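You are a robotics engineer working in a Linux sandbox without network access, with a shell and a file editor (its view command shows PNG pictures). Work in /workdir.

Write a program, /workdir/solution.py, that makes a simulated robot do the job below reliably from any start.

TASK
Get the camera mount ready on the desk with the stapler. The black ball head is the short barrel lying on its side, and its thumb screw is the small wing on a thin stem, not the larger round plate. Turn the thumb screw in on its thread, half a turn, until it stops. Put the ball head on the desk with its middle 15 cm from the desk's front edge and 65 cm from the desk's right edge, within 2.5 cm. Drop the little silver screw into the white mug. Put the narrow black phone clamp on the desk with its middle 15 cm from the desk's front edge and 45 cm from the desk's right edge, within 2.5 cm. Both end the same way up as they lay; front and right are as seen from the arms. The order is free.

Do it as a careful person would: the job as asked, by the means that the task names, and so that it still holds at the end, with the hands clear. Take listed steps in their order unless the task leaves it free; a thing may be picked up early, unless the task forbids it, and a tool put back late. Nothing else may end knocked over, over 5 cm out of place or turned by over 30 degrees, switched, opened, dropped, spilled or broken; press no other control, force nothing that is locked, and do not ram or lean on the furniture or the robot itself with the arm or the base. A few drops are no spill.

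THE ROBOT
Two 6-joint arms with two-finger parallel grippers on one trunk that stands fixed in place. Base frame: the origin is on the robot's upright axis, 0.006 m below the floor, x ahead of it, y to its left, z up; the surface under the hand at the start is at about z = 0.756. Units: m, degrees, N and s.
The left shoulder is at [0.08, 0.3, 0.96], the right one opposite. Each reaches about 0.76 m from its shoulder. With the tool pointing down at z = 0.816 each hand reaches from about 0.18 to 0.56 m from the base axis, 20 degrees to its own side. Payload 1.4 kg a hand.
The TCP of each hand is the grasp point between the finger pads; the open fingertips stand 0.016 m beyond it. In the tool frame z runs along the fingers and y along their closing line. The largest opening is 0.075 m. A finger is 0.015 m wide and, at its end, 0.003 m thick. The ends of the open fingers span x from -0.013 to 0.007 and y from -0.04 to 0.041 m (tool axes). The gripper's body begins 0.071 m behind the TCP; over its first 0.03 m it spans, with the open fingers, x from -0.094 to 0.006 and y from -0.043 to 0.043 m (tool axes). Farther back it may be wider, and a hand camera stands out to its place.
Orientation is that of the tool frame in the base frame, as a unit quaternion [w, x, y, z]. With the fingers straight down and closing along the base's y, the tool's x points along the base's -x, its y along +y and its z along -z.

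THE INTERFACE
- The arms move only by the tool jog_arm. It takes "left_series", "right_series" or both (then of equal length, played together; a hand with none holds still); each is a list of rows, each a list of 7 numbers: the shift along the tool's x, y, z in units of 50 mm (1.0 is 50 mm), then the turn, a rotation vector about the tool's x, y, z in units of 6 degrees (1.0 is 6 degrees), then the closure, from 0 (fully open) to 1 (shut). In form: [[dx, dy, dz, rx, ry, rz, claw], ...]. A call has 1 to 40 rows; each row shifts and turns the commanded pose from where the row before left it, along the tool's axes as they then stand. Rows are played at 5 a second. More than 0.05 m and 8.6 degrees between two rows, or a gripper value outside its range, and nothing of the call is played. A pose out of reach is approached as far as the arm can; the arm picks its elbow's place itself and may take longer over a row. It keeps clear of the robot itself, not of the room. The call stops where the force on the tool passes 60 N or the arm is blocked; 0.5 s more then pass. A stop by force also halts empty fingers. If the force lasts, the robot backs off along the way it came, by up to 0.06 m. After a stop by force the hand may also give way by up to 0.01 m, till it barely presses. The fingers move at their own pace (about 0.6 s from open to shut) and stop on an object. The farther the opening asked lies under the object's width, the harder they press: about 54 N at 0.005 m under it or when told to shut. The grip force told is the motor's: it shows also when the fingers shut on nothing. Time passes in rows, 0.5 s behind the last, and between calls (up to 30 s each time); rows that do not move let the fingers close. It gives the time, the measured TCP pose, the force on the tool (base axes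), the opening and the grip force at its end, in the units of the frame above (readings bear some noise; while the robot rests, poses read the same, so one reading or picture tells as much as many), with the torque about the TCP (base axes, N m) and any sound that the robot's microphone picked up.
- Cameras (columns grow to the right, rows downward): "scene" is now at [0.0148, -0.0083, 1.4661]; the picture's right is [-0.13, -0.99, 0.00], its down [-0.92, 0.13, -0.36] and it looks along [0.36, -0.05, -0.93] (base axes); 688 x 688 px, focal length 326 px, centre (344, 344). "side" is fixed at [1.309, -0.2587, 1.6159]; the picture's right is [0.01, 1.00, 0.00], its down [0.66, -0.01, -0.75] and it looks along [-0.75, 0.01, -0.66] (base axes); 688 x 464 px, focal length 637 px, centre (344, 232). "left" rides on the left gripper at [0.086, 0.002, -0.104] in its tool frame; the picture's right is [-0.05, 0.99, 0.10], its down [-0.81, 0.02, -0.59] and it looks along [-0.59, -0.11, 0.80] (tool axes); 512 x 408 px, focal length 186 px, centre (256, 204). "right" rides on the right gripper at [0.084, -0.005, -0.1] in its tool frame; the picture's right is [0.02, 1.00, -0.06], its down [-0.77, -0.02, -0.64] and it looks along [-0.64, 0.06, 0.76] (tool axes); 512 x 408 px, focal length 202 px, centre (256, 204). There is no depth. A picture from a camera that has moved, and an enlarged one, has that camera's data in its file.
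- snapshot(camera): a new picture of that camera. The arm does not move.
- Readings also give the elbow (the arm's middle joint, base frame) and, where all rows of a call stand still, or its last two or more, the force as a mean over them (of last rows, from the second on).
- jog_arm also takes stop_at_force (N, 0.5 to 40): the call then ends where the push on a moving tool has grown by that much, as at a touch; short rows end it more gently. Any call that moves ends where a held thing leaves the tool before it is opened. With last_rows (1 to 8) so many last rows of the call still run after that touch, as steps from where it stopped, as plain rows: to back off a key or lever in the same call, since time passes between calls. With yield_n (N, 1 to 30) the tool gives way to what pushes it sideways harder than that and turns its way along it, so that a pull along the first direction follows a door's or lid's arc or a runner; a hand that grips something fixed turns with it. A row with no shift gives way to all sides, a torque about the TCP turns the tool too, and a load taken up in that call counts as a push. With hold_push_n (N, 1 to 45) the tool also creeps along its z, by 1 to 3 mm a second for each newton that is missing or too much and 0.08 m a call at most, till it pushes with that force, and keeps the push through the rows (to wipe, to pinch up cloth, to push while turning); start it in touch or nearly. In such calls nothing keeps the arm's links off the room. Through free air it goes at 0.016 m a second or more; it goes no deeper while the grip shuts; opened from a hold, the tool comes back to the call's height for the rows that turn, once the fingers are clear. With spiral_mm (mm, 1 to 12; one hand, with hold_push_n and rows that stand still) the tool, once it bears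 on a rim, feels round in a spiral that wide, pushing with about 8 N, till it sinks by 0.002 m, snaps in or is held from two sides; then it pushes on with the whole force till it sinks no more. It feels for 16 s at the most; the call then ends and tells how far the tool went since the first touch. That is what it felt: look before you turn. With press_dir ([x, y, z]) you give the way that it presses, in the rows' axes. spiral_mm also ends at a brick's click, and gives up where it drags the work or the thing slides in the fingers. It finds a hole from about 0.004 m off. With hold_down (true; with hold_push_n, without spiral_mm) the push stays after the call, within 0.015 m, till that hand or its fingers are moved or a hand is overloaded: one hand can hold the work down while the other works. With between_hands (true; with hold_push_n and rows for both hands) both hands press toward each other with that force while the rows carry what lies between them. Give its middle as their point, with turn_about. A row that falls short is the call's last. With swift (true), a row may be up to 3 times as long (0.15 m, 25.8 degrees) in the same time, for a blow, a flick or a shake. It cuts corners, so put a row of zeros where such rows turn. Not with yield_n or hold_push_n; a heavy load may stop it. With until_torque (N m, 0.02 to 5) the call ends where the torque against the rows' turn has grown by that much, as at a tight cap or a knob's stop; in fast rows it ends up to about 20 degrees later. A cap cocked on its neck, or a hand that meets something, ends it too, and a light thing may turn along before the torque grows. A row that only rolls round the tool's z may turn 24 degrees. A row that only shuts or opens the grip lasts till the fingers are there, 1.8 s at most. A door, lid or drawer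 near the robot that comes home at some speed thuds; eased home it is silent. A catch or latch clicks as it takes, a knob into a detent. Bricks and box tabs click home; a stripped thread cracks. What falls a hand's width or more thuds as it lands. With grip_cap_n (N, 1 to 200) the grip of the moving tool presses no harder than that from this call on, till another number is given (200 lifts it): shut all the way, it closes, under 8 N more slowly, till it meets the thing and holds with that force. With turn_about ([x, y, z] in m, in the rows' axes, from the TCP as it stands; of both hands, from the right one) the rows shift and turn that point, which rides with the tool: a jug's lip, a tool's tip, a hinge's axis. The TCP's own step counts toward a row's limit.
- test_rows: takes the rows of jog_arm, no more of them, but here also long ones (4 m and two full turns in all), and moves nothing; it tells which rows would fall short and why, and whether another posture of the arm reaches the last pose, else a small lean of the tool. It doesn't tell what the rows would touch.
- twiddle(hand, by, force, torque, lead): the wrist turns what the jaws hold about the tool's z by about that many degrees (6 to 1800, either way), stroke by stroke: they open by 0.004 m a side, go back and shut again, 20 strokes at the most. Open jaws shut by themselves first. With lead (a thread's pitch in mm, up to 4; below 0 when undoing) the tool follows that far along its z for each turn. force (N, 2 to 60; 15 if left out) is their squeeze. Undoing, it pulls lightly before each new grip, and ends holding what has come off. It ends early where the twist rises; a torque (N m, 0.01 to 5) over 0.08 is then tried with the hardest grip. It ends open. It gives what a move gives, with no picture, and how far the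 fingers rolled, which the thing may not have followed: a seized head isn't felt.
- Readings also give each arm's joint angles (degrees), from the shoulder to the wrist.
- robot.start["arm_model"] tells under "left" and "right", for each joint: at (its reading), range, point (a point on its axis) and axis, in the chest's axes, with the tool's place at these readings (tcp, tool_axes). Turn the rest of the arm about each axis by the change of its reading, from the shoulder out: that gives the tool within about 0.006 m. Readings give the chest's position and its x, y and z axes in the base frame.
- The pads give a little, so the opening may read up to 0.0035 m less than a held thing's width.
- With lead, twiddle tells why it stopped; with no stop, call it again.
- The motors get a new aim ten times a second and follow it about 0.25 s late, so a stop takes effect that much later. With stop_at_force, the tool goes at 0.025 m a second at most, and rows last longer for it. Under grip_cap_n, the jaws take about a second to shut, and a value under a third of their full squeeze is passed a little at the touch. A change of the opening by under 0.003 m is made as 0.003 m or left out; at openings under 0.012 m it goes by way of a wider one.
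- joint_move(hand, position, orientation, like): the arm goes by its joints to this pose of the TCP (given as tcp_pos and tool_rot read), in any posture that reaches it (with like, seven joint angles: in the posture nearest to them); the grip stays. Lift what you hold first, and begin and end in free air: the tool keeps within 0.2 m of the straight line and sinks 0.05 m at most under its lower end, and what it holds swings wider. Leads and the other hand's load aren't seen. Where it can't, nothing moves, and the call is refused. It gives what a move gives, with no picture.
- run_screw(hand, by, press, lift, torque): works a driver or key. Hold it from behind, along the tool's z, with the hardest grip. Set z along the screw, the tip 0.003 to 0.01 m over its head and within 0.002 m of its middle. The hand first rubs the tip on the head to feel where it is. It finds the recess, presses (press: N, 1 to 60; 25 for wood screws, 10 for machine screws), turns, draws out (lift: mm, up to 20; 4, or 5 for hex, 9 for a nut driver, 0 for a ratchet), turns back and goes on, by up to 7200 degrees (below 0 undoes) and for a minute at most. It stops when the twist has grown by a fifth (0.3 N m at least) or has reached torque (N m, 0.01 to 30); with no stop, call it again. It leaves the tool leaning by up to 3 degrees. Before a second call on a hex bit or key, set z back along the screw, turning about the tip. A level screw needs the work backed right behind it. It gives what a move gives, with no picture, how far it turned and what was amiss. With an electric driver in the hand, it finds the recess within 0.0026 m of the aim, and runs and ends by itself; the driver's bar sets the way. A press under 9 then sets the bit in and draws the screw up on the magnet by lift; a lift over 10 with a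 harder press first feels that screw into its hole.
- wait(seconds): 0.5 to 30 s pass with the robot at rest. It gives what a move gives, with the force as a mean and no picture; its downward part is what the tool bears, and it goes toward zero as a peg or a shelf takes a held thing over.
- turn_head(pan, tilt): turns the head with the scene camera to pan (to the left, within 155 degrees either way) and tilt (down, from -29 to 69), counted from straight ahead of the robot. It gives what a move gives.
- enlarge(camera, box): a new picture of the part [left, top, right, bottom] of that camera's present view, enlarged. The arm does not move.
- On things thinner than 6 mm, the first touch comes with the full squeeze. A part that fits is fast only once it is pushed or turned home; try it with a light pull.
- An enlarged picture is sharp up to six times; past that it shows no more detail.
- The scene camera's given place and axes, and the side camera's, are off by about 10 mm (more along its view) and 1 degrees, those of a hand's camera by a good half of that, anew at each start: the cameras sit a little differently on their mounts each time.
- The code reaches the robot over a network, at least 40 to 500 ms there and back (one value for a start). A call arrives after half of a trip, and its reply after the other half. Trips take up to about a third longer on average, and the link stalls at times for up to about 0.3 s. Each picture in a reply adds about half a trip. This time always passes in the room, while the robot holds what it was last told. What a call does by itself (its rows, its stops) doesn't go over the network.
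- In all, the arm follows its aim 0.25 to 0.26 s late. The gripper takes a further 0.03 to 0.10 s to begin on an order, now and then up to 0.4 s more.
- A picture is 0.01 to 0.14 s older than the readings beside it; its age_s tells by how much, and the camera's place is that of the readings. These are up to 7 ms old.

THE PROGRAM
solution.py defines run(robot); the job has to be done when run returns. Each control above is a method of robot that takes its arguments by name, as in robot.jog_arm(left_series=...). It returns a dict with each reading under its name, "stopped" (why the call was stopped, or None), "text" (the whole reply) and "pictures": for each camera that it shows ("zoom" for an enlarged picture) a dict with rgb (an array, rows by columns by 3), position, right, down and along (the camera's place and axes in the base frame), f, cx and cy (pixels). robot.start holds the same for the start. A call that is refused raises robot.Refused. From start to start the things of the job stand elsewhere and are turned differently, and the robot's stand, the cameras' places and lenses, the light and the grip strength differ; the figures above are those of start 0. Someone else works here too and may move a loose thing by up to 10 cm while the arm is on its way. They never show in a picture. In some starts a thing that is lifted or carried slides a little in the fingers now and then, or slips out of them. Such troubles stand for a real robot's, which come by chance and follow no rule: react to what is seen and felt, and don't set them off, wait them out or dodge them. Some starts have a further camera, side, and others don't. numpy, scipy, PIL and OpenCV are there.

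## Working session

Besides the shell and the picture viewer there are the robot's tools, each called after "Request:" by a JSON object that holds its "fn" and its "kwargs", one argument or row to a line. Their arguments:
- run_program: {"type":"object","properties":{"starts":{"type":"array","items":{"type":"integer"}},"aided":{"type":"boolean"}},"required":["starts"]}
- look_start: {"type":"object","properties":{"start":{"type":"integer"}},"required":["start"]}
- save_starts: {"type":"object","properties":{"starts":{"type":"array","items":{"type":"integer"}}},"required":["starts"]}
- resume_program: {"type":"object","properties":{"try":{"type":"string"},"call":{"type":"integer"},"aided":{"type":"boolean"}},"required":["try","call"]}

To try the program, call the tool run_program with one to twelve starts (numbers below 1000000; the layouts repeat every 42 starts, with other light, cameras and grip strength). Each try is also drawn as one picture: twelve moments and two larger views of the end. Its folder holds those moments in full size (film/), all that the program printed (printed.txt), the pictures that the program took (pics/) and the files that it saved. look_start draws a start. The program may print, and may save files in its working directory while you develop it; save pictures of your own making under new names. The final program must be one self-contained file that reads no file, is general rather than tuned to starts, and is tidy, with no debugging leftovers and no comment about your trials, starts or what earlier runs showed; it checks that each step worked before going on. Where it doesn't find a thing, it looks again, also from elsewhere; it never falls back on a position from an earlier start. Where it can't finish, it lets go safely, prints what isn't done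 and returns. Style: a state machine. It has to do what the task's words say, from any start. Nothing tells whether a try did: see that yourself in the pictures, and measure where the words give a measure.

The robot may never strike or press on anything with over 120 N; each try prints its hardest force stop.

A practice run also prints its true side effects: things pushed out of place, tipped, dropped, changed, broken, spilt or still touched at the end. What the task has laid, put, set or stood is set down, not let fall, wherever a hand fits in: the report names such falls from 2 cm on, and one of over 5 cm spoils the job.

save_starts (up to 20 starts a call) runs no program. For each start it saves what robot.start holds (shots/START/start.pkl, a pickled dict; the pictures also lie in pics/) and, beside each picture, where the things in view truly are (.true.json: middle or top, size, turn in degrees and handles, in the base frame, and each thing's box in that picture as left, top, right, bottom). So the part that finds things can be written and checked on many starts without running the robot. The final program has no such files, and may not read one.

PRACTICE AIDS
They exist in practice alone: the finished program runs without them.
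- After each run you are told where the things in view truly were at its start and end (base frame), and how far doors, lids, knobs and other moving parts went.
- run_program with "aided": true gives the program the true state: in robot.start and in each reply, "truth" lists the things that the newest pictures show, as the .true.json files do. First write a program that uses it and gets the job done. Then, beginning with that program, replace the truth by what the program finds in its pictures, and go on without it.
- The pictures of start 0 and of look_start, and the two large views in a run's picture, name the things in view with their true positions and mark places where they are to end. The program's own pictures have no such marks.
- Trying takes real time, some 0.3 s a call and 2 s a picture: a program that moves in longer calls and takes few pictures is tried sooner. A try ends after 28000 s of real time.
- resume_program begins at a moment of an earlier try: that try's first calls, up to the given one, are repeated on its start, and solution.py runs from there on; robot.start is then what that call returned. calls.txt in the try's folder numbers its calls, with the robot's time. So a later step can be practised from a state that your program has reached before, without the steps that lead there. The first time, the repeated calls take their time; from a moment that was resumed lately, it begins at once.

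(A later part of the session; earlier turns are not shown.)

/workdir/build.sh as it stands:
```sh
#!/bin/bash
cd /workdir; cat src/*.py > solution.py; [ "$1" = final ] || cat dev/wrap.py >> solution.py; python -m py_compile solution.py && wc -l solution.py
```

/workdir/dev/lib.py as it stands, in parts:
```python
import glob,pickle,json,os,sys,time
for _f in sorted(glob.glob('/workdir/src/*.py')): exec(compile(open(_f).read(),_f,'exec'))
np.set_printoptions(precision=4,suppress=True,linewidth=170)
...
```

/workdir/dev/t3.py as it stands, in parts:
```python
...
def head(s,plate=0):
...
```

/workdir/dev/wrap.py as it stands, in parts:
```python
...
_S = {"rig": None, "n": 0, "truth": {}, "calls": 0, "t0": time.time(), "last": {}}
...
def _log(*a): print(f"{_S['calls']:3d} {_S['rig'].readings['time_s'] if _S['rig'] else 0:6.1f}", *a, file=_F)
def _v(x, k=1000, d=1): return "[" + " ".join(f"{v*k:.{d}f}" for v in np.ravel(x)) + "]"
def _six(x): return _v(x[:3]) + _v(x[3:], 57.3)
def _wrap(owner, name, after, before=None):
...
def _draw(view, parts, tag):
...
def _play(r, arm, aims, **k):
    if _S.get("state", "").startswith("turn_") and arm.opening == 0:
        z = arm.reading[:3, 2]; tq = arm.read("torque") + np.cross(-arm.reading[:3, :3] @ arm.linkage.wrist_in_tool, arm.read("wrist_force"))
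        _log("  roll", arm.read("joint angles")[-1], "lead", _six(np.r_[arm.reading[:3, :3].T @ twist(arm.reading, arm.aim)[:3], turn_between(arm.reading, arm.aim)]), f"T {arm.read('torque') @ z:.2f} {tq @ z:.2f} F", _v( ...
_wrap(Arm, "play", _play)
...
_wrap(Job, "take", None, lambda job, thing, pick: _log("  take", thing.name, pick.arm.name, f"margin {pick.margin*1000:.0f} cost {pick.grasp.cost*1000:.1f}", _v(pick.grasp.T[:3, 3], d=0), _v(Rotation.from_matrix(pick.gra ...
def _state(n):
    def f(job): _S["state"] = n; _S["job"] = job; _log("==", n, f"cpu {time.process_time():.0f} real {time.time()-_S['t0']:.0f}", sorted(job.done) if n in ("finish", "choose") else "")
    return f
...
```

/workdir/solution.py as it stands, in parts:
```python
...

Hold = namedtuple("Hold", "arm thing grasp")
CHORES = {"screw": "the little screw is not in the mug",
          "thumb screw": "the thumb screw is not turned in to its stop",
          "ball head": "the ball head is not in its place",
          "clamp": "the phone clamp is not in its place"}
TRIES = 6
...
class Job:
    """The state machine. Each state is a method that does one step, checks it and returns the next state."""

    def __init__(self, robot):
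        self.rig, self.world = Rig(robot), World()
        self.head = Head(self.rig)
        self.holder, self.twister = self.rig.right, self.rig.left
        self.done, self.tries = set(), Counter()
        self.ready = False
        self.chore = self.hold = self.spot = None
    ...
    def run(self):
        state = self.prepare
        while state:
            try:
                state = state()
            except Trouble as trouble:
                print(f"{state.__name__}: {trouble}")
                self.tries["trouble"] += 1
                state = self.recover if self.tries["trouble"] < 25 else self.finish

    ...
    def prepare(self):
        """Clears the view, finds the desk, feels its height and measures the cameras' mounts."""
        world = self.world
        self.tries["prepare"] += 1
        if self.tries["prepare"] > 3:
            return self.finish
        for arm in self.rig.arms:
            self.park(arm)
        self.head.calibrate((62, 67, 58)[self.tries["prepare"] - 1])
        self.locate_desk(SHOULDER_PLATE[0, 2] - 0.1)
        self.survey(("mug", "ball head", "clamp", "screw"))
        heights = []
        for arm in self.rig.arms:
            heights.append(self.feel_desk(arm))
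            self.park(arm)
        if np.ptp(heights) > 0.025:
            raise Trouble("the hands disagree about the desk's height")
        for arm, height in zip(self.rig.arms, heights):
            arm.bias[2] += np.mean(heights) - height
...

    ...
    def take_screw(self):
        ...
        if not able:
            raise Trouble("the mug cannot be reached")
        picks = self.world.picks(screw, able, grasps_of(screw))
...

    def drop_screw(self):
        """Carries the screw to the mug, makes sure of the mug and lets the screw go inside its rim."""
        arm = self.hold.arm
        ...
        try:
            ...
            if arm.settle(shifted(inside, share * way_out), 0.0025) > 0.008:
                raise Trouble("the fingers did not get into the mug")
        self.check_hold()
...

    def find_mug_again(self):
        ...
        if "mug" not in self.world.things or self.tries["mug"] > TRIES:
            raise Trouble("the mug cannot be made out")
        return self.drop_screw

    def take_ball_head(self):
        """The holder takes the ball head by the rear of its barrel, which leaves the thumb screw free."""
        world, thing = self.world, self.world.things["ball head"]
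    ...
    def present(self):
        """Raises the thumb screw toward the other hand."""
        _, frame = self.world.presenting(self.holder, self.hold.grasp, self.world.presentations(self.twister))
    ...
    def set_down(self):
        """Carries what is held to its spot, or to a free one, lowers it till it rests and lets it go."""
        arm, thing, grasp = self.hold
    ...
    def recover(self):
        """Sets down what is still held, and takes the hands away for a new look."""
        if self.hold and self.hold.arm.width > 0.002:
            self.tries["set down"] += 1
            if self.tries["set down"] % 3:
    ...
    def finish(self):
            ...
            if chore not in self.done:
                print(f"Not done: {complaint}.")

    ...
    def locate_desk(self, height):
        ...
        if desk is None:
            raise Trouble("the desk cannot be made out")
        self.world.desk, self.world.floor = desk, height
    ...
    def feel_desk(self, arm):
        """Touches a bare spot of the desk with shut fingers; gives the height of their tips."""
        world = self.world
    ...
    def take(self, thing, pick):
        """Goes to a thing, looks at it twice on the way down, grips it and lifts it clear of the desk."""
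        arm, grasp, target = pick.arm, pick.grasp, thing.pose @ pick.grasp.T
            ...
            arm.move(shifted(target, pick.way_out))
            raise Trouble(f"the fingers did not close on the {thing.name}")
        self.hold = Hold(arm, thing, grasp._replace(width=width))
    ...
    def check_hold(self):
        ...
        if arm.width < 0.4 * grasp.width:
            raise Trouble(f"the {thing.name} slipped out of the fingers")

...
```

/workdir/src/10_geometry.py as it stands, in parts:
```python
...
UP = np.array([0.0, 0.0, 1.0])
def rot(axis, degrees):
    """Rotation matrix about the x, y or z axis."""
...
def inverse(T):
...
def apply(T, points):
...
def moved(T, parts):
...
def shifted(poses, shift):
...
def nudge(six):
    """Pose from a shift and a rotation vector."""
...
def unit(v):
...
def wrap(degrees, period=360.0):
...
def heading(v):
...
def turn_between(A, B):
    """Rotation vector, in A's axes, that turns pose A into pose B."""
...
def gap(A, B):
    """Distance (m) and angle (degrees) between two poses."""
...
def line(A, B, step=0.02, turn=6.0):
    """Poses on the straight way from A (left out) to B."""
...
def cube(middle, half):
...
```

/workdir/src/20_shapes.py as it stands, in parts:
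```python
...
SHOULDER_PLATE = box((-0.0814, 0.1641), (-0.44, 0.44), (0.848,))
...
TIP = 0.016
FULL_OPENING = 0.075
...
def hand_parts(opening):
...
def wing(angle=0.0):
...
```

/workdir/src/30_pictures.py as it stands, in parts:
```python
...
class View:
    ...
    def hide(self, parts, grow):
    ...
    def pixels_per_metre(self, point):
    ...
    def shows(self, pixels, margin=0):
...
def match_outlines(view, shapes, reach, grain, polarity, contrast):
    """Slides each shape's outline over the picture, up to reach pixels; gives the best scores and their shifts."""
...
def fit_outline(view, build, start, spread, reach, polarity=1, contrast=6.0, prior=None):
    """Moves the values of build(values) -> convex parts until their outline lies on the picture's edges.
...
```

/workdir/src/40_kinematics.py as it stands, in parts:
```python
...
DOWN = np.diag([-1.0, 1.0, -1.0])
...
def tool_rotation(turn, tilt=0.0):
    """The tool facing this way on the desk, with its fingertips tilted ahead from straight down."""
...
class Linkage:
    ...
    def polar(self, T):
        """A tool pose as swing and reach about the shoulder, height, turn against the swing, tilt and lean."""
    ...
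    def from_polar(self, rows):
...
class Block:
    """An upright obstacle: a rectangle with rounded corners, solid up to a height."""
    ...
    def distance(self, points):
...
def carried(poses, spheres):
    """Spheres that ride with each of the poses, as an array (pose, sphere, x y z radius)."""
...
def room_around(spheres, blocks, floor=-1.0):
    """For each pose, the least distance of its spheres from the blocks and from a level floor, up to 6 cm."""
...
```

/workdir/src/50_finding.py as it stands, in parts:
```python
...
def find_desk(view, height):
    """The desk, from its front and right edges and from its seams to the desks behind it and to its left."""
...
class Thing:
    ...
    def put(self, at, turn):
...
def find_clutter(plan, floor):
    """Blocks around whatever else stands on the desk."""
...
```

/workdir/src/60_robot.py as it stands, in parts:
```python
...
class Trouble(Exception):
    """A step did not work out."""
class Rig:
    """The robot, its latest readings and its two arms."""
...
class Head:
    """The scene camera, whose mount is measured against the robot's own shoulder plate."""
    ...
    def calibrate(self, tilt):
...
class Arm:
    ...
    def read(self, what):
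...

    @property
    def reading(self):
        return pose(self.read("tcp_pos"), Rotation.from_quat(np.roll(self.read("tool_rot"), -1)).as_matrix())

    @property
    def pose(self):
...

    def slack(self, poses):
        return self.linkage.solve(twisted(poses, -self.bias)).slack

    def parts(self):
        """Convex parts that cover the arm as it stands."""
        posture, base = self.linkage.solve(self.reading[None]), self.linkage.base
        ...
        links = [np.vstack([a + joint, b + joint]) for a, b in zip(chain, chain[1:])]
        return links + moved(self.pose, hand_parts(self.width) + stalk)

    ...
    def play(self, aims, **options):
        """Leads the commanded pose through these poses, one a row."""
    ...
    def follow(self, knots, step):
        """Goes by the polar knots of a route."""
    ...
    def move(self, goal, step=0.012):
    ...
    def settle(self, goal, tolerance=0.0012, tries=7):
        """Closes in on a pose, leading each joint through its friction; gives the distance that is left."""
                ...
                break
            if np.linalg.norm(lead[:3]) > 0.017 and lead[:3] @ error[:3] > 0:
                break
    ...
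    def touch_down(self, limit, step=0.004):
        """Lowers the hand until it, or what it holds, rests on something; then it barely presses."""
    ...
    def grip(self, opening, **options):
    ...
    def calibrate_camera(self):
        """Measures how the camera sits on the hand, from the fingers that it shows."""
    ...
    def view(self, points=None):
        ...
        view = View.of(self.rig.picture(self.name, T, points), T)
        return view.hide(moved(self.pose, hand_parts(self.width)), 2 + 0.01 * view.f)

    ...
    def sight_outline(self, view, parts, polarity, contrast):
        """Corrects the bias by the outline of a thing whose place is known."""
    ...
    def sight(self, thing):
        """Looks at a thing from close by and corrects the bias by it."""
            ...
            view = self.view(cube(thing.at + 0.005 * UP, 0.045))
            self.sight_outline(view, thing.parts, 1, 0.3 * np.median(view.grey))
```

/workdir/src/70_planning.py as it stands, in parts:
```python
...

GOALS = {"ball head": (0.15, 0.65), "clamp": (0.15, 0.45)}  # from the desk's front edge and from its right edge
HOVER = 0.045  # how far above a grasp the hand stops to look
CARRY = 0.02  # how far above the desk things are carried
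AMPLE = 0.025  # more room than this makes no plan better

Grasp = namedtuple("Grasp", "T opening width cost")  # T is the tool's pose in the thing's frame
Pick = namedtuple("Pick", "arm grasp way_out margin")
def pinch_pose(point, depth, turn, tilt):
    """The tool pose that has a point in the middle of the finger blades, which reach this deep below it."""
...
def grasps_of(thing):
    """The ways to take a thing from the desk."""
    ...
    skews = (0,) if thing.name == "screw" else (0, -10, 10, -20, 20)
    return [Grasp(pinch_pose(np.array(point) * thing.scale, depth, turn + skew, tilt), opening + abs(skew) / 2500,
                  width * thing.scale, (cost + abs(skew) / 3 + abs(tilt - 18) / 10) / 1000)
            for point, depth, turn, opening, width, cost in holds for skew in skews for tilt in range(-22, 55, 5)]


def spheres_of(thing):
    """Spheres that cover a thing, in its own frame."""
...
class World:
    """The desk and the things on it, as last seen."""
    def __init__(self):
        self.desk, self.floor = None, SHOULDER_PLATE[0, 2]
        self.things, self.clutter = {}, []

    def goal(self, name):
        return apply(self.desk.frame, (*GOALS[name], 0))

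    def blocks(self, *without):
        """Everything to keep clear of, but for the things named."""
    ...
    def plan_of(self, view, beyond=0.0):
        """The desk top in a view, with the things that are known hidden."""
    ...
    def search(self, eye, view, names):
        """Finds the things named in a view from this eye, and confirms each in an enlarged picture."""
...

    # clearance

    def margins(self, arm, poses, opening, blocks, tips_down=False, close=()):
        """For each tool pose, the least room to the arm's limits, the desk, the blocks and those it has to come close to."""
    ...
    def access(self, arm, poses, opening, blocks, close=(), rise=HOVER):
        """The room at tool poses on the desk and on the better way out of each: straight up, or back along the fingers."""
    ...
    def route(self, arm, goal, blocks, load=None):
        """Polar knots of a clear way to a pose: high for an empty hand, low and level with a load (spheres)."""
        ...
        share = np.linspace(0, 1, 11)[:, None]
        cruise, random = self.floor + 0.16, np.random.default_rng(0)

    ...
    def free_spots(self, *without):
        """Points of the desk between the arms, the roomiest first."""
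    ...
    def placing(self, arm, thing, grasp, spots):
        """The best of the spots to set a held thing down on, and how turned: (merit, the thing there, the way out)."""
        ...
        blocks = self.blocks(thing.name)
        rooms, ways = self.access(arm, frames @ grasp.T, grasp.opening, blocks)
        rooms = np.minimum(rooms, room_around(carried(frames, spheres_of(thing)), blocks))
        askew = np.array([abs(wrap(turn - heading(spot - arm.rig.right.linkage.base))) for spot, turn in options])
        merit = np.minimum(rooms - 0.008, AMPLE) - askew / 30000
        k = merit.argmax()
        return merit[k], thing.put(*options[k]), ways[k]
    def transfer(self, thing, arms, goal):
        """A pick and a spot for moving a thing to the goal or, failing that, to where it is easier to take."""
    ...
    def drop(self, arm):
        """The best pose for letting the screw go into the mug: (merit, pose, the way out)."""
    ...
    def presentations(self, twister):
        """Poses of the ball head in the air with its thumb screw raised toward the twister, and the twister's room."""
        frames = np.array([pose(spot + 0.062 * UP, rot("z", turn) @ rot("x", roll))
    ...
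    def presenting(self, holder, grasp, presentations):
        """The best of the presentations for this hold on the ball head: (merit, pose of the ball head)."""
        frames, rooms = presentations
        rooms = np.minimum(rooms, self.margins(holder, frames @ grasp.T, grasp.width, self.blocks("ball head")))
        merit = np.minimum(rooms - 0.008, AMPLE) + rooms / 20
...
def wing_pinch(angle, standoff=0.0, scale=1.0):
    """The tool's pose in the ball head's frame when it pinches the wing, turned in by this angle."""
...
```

```bash
cd /workdir && python - <<'E'
import re
def sub(path, old, new, count=1):
    s=open(path).read(); assert s.count(old)>=1, (path, old[:60]); open(path,'w').write(s.replace(old,new) if count==0 else s.replace(old,new,count))
R='src/60_robot.py'; P='src/70_planning.py'
sub(R,'''            if np.linalg.norm(lead[:3]) > 0.017 and lead[:3] @ error[:3] > 0:''','''            if np.linalg.norm(lead[:3]) > (0.018 if self.opening else 0.028) and lead[:3] @ error[:3] > 0:''')
sub(R,'''            self.sight_outline(view, thing.parts, 1, 0.3 * np.median(view.grey))
''','''            self.sight_outline(view, thing.parts, 1, 0.3 * np.median(view.grey))

    def find_seat(self, shape, seat):
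        """How a held thing now sits in the fingers, as the tool's pose in its frame, and how well that fits."""
        tool = self.pose
        view = self.view(cube((tool @ inverse(seat))[:3, 3], 0.045))
        per_metre, contrast = view.pixels_per_metre(tool[:3, 3]), 0.3 * np.median(view.grey[~view.hidden])

        def held(six):
            return moved(tool @ nudge(six) @ inverse(seat), shape)

        slides = [(x, 0, z, 0, pivot, 0) for x in (-0.006, 0, 0.006) for z in (0, 0.005, 0.01, 0.015)
                  for pivot in (-0.5, -0.25, 0, 0.25, 0.5)]
        scores, _ = match_outlines(view, map(held, slides), 0.002 * per_metre, 0.001 * per_metre, 1, contrast)
        fits = [fit_outline(view, held, start, [0.005, 0.001, 0.005, 0.03, 0.2, 0.03], 0.004 * per_metre, 1,
                            contrast / 6, prior=np.zeros(6)) for start in (np.zeros(6), slides[scores.argmax()])]
        fit = max(fits, key=lambda fit: fit.quality)
        return seat @ inverse(nudge(fit.values)), fit.quality
''')
sub(P,'''CARRY = 0.02  #''','''CARRY = 0.024  #''')
sub(P,'''Grasp = namedtuple("Grasp", "T opening width cost")  # T is the tool's pose in the thing's frame''','''# T and seat are the tool's pose in the thing's frame, before and after the fingers have turned the thing square.
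Grasp = namedtuple("Grasp", "T seat opening width cost")''')
sub(P,'''    return [Grasp(pinch_pose(np.array(point) * thing.scale, depth, turn + skew, tilt), opening + abs(skew) / 2500,
                  width * thing.scale, (cost + abs(skew) / 3 + abs(tilt - 18) / 10) / 1000)
            for point, depth, turn, opening, width, cost in holds for skew in skews for tilt in range(-22, 55, 5)]
''','''    grasps = []
    for point, depth, turn, opening, width, cost in holds:
        point = np.array(point) * thing.scale
        for tilt in range(-22, 55, 5):
            seat = pinch_pose(point, depth, turn, tilt)
            grasps += [Grasp(pose(point, rot("z", skew)) @ pose(-point) @ seat, seat, opening + abs(skew) / 2500,
                             width * thing.scale, (cost + abs(skew) / 3 + abs(tilt - 18) / 10) / 1000) for skew in skews]
    return grasps
''')
sub(P,'''        self.things, self.clutter = {}, []
''','''        self.things, self.clutter = {}, []
        self.random = np.random.default_rng(0)
''')
sub(P,'''cruise, random = self.floor + 0.16, np.random.default_rng(0)''','''cruise, random = self.floor + 0.16, self.random''')
sub(P,'''    # clearance
''','''    def lookouts(self, arm):
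        """Poses from which an arm's camera sees its side of the desk."""
        poses = arm.linkage.from_polar([(swing * arm.side, reach, self.floor + 0.15, 0, tilt, 0) for swing, reach, tilt in (
            (35, 0.33, 0), (0, 0.5, 0), (-35, 0.5, 0), (-62, 0.33, -10))])
        return poses[self.margins(arm, poses, FULL_OPENING, self.blocks()) > 0.01]

    def closer_look(self, arm, thing):
        """A pose from which an arm's camera shows a thing from as near as it can get."""
        swing, reach = arm.linkage.polar(thing.pose @ pose(rotation=DOWN))[:2]
        poses = arm.linkage.from_polar([(swing, reach - short, self.floor + height, turn, tilt, 0)
                                        for short in (0, 0.04, 0.08, 0.15) for height in (0.08, 0.15)
                                        for turn in range(-60, 61, 30) for tilt in (0, 15, 30)])
        rooms = self.margins(arm, poses, FULL_OPENING, self.blocks())
        near = np.linalg.norm(poses[:, :3, 3] - thing.at, axis=1)
        k = (np.minimum(rooms, AMPLE) + rooms / 20 - near / 10).argmax()
        return poses[k] if rooms[k] > 0.01 else arm.pose

    # clearance
''')
sub(P,'''        rooms, ways = self.access(arm, frames @ grasp.T, grasp.opening, blocks)
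        rooms = np.minimum(rooms, room_around(carried(frames, spheres_of(thing)), blocks))
        askew = np.array([abs(wrap(turn - heading(spot - arm.rig.right.linkage.base))) for spot, turn in options])
        merit = np.minimum(rooms - 0.008, AMPLE) - askew / 30000
''','''        rooms, ways = self.access(arm, frames @ grasp.seat, grasp.opening, blocks)
        rooms = np.minimum(rooms, room_around(carried(frames, spheres_of(thing)), blocks))
        if thing.name == "ball head":
            ahead, shoulder = frames[:, :2, 0], arm.rig.right.linkage.base
        else:
            ahead, shoulder = -unit((frames @ grasp.seat)[:, :2, 0]), arm.linkage.base
        in_line = np.sum(ahead * unit(frames[:, :2, 3] - shoulder[:2]), 1)
        merit = np.minimum(rooms - 0.008, AMPLE) + 0.003 * (in_line - 1)
''')
sub(P,'''self.margins(holder, frames @ grasp.T, grasp.width''','''self.margins(holder, frames @ grasp.seat, grasp.width''')
E
cat > src/80_job.py <<'E'
# --------------------------------------------------------------------------- the job

Hold = namedtuple("Hold", "arm thing grasp")
CHORES = {"screw": "the little screw is not in the mug",
          "thumb screw": "the thumb screw is not turned in to its stop",
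          "ball head": "the ball head is not in its place",
          "clamp": "the phone clamp is not in its place"}
NEEDS = {"screw": ("mug", "screw"), "thumb screw": ("ball head",), "ball head": ("ball head",), "clamp": ("clamp",)}
TRIES = 6  # for each chore
WELL_PLACED = 0.01
HALF_TURN = 180
STOP_TORQUE = 0.28


class Job:
    """The state machine. Each state is a method that does one step, checks it and returns the next state."""

    def __init__(self, robot):
        self.rig, self.world = Rig(robot), World()
        self.head = Head(self.rig)
        self.holder, self.twister = self.rig.right, self.rig.left
        self.done, self.tries = set(), Counter()
        self.ready = self.screw_released = False
        self.overview = self.chore = self.hold = self.spot = None
        self.turned, self.resisted_at = 0.0, None

    def run(self):
        state = self.prepare
        while state:
            try:
                state = state()
            except Trouble as trouble:
                print(f"{state.__name__}: {trouble}")
                self.tries["trouble"] += 1
                state = self.recover if self.tries["trouble"] < 25 else self.finish

    # states

    def prepare(self):
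        """Clears the view, finds the desk, feels its height and measures the cameras' mounts."""
        self.tries["prepare"] += 1
        if self.tries["prepare"] > 3:
            return self.finish
        for arm in self.rig.arms:
            self.park(arm)
        self.head.calibrate((62, 67, 58)[self.tries["prepare"] - 1])
        self.locate_desk(SHOULDER_PLATE[0, 2] - 0.1)
        self.survey(("mug", "ball head", "clamp", "screw"))
        heights = []
        for arm in self.rig.arms:
            heights.append(self.feel_desk(arm))
            self.park(arm)
        if np.ptp(heights) > 0.025:
            raise Trouble("the hands disagree about the desk's height")
        for arm, height in zip(self.rig.arms, heights):
            arm.bias[2] += np.mean(heights) - height
        self.locate_desk(np.mean(heights))
        self.ready = True
        return self.choose

    def choose(self):
        """Looks at the desk with the hands clear, notes what is done and picks the next chore."""
        self.survey({"mug", "ball head", "clamp", "screw"} - (self.done & {"screw"}))
        if self.screw_released and "screw" not in self.world.things:
            self.done.add("screw")
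        self.screw_released = False
        for name in GOALS:
            self.done.discard(name)
            if self.world.distance(name, name) < (WELL_PLACED if self.tries[name] < TRIES else 2 * WELL_PLACED):
                self.done.add(name)
        waiting = [chore for chore in CHORES if chore not in self.done and self.tries[chore] < TRIES]
        if "thumb screw" in waiting and "ball head" in waiting:
            waiting.remove("ball head")
        if "clamp" in waiting and self.world.distance("clamp", "ball head") < 0.1:
            waiting.insert(0, "clamp")
        if not waiting:
            return self.finish
        self.chore = min(waiting, key=lambda chore: self.tries[chore] // 3)
        self.tries[self.chore] += 1
        return self.look_around

    def look_around(self):
        """Searches with the hands' cameras for what the chore needs and the scene camera does not show."""
        for name in NEEDS[self.chore]:
            if name not in self.world.things and not any(self.search_by_hand(arm, name) for arm in self.rig.arms[::-1]):
                self.tries[self.chore] += 2
                raise Trouble(f"the {name} cannot be found within reach")
        return {"screw": self.take_screw, "thumb screw": self.take_ball_head}.get(self.chore, self.take_to_goal)

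    def take_to_goal(self):
        return self.take_across(self.world.things[self.chore], self.world.goal(self.chore))

    def take_screw(self):
        screw = self.world.things["screw"]
        drops = {arm: self.world.drop(arm)[0] for arm in self.rig.arms}
        able = [arm for arm in drops if drops[arm] > 0]
        if not able:
            raise Trouble("the mug cannot be reached")
        picks = self.world.picks(screw, able, grasps_of(screw))
        if not picks:
            return self.take_across(screw, None)
        self.take(screw, max(picks, key=lambda pick: min(pick.margin, AMPLE) + drops[pick.arm] - pick.grasp.cost))
        return self.drop_screw

    def drop_screw(self):
        """Carries the screw to the mug, makes sure of the mug and lets the screw go inside its rim."""
        arm = self.hold.arm
        merit, inside, way_out = self.world.drop(arm)
        if merit <= 0:
            raise Trouble("the mug cannot be reached")
        self.carry(shifted(inside, way_out))
        try:
            arm.sight(self.world.things["mug"])
        except Trouble:
            return self.find_mug_again
        for share in (0.6, 0.3, 0.0):
            if arm.settle(shifted(inside, share * way_out), 0.0025) > 0.008:
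                arm.move(shifted(inside, way_out))
                raise Trouble("the fingers did not get into the mug")
        arm.grip(arm.width + 0.009)
        self.hold, self.screw_released = None, True
        arm.move(shifted(inside, way_out))
        self.park(arm)
        return self.choose

    def find_mug_again(self):
        arm = self.hold.arm
        self.tries["mug"] += 1
        arm.move(arm.pose @ pose((0, 0, -0.02)))
        self.travel(arm, arm.linkage.from_polar([30 * arm.side, 0.32, self.world.floor + 0.16, 0, 10, 0])[0])
        self.survey(("mug", "ball head", "clamp"))
        if "mug" not in self.world.things or self.tries["mug"] > TRIES:
            raise Trouble("the mug cannot be made out")
        return self.drop_screw

    def take_ball_head(self):
        """The holder takes the ball head by the rear of its barrel, which leaves the thumb screw free."""
        world, thing = self.world, self.world.things["ball head"]
        grasps = [grasp for grasp in grasps_of(thing) if grasp.T[1, 1] > 0.98 and grasp.T[0, 2] > 0.1]
        presentations = world.presentations(self.twister)
        options = [(min(world.presenting(self.holder, pick.grasp, presentations)[0], pick.margin) - pick.grasp.cost, pick)
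                   for pick in world.picks(thing, [self.holder], grasps)]
        merit, pick = max(options, key=lambda option: option[0], default=(-1, None))
        if merit < (0.008 if self.tries["thumb screw"] < 3 else 0.0):
            return self.take_across(thing, None)
        self.take(thing, pick)
        return self.present

    def present(self):
        """Raises the thumb screw toward the other hand."""
        _, frame = self.world.presenting(self.holder, self.hold.grasp, self.world.presentations(self.twister))
        self.carry(frame @ self.hold.grasp.seat)
        self.holder.settle(frame @ self.hold.grasp.seat, 0.004)
        return self.pinch_wing

    def pinch_wing(self):
        """The twister looks at the held ball head twice on its way in, and shuts its fingers on the wing."""
        arm, thing, frame = self.twister, self.hold.thing, self.held_frame()

        def pinch(standoff):
            return frame @ wing_pinch(self.turned, standoff, thing.scale)

        arm.opening = 0.045
        self.travel(arm, pinch(HOVER))
        for standoff in (HOVER, 0.014):
            arm.settle(pinch(standoff), 0.003)
            view = arm.view(cube(frame[:3, 3], 0.04))
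            view.hide(self.holder.hand(), 0.004 * view.pixels_per_metre(frame[:3, 3]))
            arm.sight_outline(view, moved(frame, thing.shape), 1, 0.3 * np.median(view.grey))
        arm.grip(0.016)
        arm.settle(pinch(0.011))
        if arm.settle(pinch(0)) > 0.004 or not 0.002 < arm.grip(0) < 0.007:
            raise Trouble("the fingers did not close on the thumb screw")
        return self.turn_thumb_screw

    def turn_thumb_screw(self):
        """Rolls the wing in, in small steps near the half turn, until its stop is felt or seen to drag the barrel."""
        arm, seat, first, resisted = self.twister, self.hold.grasp.seat, self.turned, 0
        while resisted < 2 and self.turned < HALF_TURN + 20:
            step = 3 if resisted else np.clip(HALF_TURN - 6 - self.turned, 3, 12)
            before = arm.reading
            arm.play(line(arm.aim, arm.aim @ pose(rotation=rot("z", step)), turn=5))
            if not 0.002 < arm.width < 0.008:
                raise Trouble("the fingers slipped off the thumb screw")
            self.turned += math.degrees(turn_between(before, arm.reading)[2])
            resisted = resisted + 1 if -arm.read("torque") @ arm.reading[:3, 2] > STOP_TORQUE else 0
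        reached, self.turned = self.turned, self.turned - 5 if resisted else 0.0
        self.release_wing()
        self.check_hold(firm=False)
        dragged = math.degrees(turn_between(seat, self.hold.grasp.seat)[1]) > 8
        if not (dragged or resisted) or (reached < HALF_TURN - 20 and not (self.resisted_at and reached - first < 20)):
            self.resisted_at = reached if resisted else None
            raise Trouble("the thumb screw's stop was not felt where it should be")
        self.done.add("thumb screw")
        self.park(arm)
        self.spot = self.world.goal("ball head")
        return self.set_down

    def set_down(self):
        """Carries what is held to its spot, or to a free one, lowers it till it rests and lets it go."""
        arm, thing, grasp = self.hold
        for spots in ([self.spot], self.world.free_spots(thing.name)[:6]):
            merit, there, way_out = self.world.placing(arm, thing, grasp, spots)
            if merit > 0:
                break
        self.carry(shifted(there.pose @ grasp.seat, CARRY * UP), firm=False)
        target = there.pose @ self.hold.grasp.seat
        arm.settle(shifted(target, 0.01 * UP), 0.002, 3)
        arm.touch_down(0.03)
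        target[2, 3] = arm.pose[2, 3]
        arm.settle(target, 0.003, 3)
        self.let_go(way_out)
        self.park(arm)
        return self.choose

    def recover(self):
        """Sets down what is still held, and takes the hands away for a new look."""
        self.release_wing()
        if self.hold and self.hold.arm.width < 0.002:
            self.hold = None
        for arm in self.rig.arms:
            if not self.hold or arm is not self.hold.arm:
                self.park(arm)
        if not self.hold:
            return self.choose if self.ready else self.prepare
        self.tries["set down"] += 1
        if self.tries["set down"] > 2:
            self.put_down_here()
            return self.recover
        self.spot = self.held_frame()[:3, 3]
        return self.set_down

    def finish(self):
        """Leaves the hands empty and clear, and tells what is not done."""
        try:
            self.release_wing()
            if self.hold:
                self.put_down_here()
            for arm in self.rig.arms:
                self.park(arm)
        except Trouble as trouble:
            print(f"Not done: the hands are not clear, because {trouble}.")
        for chore, complaint in CHORES.items():
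            if chore not in self.done:
                print(f"Not done: {complaint}.")

    # steps that the states share

    def locate_desk(self, height):
        desk = find_desk(self.head.view(), height)
        if desk is None:
            raise Trouble("the desk cannot be made out")
        self.world.desk, self.world.floor = desk, height

    def survey(self, names):
        self.overview, self.world.things = self.head.view(), {}
        self.world.search(self.head, self.overview, names)
        self.world.note_clutter(self.overview)

    def search_by_hand(self, arm, name):
        """Looks for a thing from an arm's lookouts, and once more from close by where it shows."""
        world = self.world
        self.park(arm.other)
        arm.opening = FULL_OPENING
        for lookout in world.lookouts(arm):
            self.travel(arm, lookout)
            world.search(arm, arm.view(), [name])
            if name in world.things:
                self.travel(arm, world.closer_look(arm, world.things[name]))
                from_afar = world.things.pop(name)
                world.search(arm, arm.view(), [name])
                world.things.setdefault(name, from_afar)
                world.note_clutter(self.overview)
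                return True
        return False

    def feel_desk(self, arm):
        """Touches a bare spot of the desk with shut fingers; gives the height of their tips."""
        world = self.world
        poses = np.array([pose(spot + TIP * UP, tool_rotation(heading(spot - arm.linkage.base)))
                          for spot in world.free_spots()])
        rooms, _ = world.access(arm, poses, FULL_OPENING, world.blocks())
        self.travel(arm, shifted(poses[np.minimum(rooms, 0.04).argmax()], 0.07 * UP))
        arm.opening = 0
        arm.touch_down(0.15, 0.012)
        height = apply(arm.pose, (0, 0, TIP))[2]
        arm.move(shifted(arm.pose, 0.025 * UP))
        arm.calibrate_camera()
        return height

    def held_frame(self):
        return self.hold.arm.pose @ inverse(self.hold.grasp.seat)

    def travel(self, arm, goal):
        held, parts = [], arm.other.hand()
        if self.hold:
            held = [self.hold.thing.name]
            if self.hold.arm is not arm:
                parts += moved(self.held_frame(), self.hold.thing.shape)
        arm.follow(self.world.route(arm, goal, [*self.world.blocks(*held), *map(Block.around, parts)]), 0.03)

    def park(self, arm):
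        parked = arm.linkage.from_polar([88 * arm.side, 0.29, 1.0, 0, 15, 0])[0]
        if gap(arm.pose, parked)[0] > 0.04:
            self.travel(arm, parked)

    def take_across(self, thing, goal):
        pick, self.spot = self.world.transfer(thing, self.rig.arms, goal)
        self.take(thing, pick)
        return self.set_down

    def take(self, thing, pick):
        """Goes to a thing, looks at it twice on the way down, grips it and lifts it clear of the desk."""
        arm, grasp, target = pick.arm, pick.grasp, thing.pose @ pick.grasp.T
        self.park(arm.other)
        arm.opening = FULL_OPENING if pick.margin > 0.02 else grasp.opening
        self.travel(arm, shifted(target, pick.way_out))
        arm.sight(thing)
        arm.settle(shifted(target, (0.3 if thing.name == "screw" else 0.6) * pick.way_out), 0.002)
        arm.sight(thing)
        arm.grip(grasp.opening)
        arm.settle(shifted(target, (0.15 if thing.name == "screw" else 0.4) * pick.way_out), 0.002)
        if arm.settle(target) > 0.005 or abs(arm.grip(0) - grasp.width) > 0.0065:
            arm.grip(grasp.opening)
            arm.move(shifted(target, pick.way_out))
            raise Trouble(f"the fingers did not close on the {thing.name}")
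        self.hold = Hold(arm, thing, grasp._replace(width=arm.width))
        self.tries["set down"] = 0
        arm.settle(shifted(arm.pose, pick.way_out * CARRY / HOVER), 0.004, 2)
        self.check_hold()

    def check_hold(self, firm=True):
        """Feels that the thing is still in the fingers, and looks at how it sits there."""
        arm, thing, grasp = self.hold
        if arm.width < 0.002:
            raise Trouble(f"the {thing.name} slipped out of the fingers")
        if thing.name == "screw":
            return
        seat, quality = arm.find_seat(thing.shape, grasp.seat)
        if quality > 0.55:
            self.hold = Hold(arm, thing, grasp._replace(seat=seat))
        if firm and (quality < 0.4 or gap(grasp.seat, seat)[0] > 0.008):
            raise Trouble(f"the {thing.name} does not sit well in the fingers")

    def carry(self, goal, firm=True):
        arm, thing, grasp = self.hold
        load = spheres_of(thing)
        load[:, :3] = apply(inverse(grasp.seat), load[:, :3])
        arm.follow(self.world.route(arm, goal, self.world.blocks(thing.name), load), 0.018)
        self.check_hold(firm)

    def release_wing(self):
        """Opens the twister and draws it back, if it is at the thumb screw."""
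        arm = self.twister
        if gap(arm.pose, self.holder.pose)[0] < 0.07:
            arm.play([pose(arm.reading[:3, 3], arm.aim[:3, :3])])
            arm.grip(arm.opening or arm.width + 0.01)
            arm.move(arm.pose @ pose((0, 0, -HOVER)))

    def put_down_here(self):
        arm = self.hold.arm
        arm.touch_down(arm.pose[2, 3] - self.world.floor + 0.01)
        self.let_go(HOVER * UP)

    def let_go(self, way_out):
        (arm, thing, _), frame = self.hold, self.held_frame()
        self.world.things[thing.name] = thing.put(frame[:3, 3], heading(frame[:3, 0]))
        arm.grip(arm.width + 0.018)
        self.hold = None
        arm.settle(shifted(arm.pose, way_out), 0.01, 1)


def run(robot):
    Job(robot).run()
E
python - <<'E'
def sub(path, old, new):
    s=open(path).read(); assert s.count(old)==1, (path, old[:60], s.count(old)); open(path,'w').write(s.replace(old,new))
R='/workdir/src/60_robot.py'; P='/workdir/src/70_planning.py'; W='/workdir/dev/wrap.py'
sub(R,'''    def slack(self, poses):''','''    @property
    def other(self):
        return self.rig.right if self is self.rig.left else self.rig.left

    def slack(self, poses):''')
sub(R,'''    def parts(self):
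''','''    def hand(self):
        return moved(self.pose, hand_parts(self.width))

    def parts(self):
''')
sub(R,'''links + moved(self.pose, hand_parts(self.width) + stalk)''','''links + self.hand() + moved(self.pose, stalk)''')
sub(R,'''view.hide(moved(self.pose, hand_parts(self.width)), 2''','''view.hide(self.hand(), 2''')
sub(P,'''    def blocks(self, *without):''','''    def distance(self, name, goal):
        """How far a thing lies from the goal of a thing."""
        return np.linalg.norm((self.things[name].at - self.goal(goal))[:2]) if name in self.things else math.inf

    def blocks(self, *without):''')
sub(P,'''    def lookouts(self, arm):''','''    def note_clutter(self, view):
        self.clutter = find_clutter(self.plan_of(view), self.floor)

    def lookouts(self, arm):''')
sub(W,'''def _state(n):''','''_wrap(Arm, "find_seat", lambda r, arm, shape, seat: (_log("  seat", _six(np.r_[(inverse(r[0]) @ seat)[:3, 3], turn_between(seat, r[0])]), f"q{r[1]:.2f} w{arm.width*1000:.1f}"), _draw(_S["fit"][0], moved(arm.pose @ inverse(r[0]), shape), "seat")))
def _goals(r, job, names):
    w = job.world; _log("  things", *[f"{n} {_v((w.things[n].at - w.goal(n))[:2], d=0)}" for n in GOALS if n in w.things], "screw" in w.things, "clutter", len(w.clutter))
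_wrap(Job, "survey", _goals)
def _state(n):''')
sub(W,'''_log("  roll", arm.read("joint angles")[-1], "lead",''','''_log("  roll", f'{_S["job"].turned:.0f}', "lead",''')
E
cat > dev/sub.py <<'E'
def sub(path, old, new):
    s=open(path).read(); assert s.count(old)==1, (path, old[:70], s.count(old)); open(path,'w').write(s.replace(old,new))
G,S,V,K,F,R,P,J=['/workdir/src/'+n+'.py' for n in '10_geometry 20_shapes 30_pictures 40_kinematics 50_finding 60_robot 70_planning 80_job'.split()]; W='/workdir/dev/wrap.py'
E
./build.sh
```

```text
1742 solution.py
```

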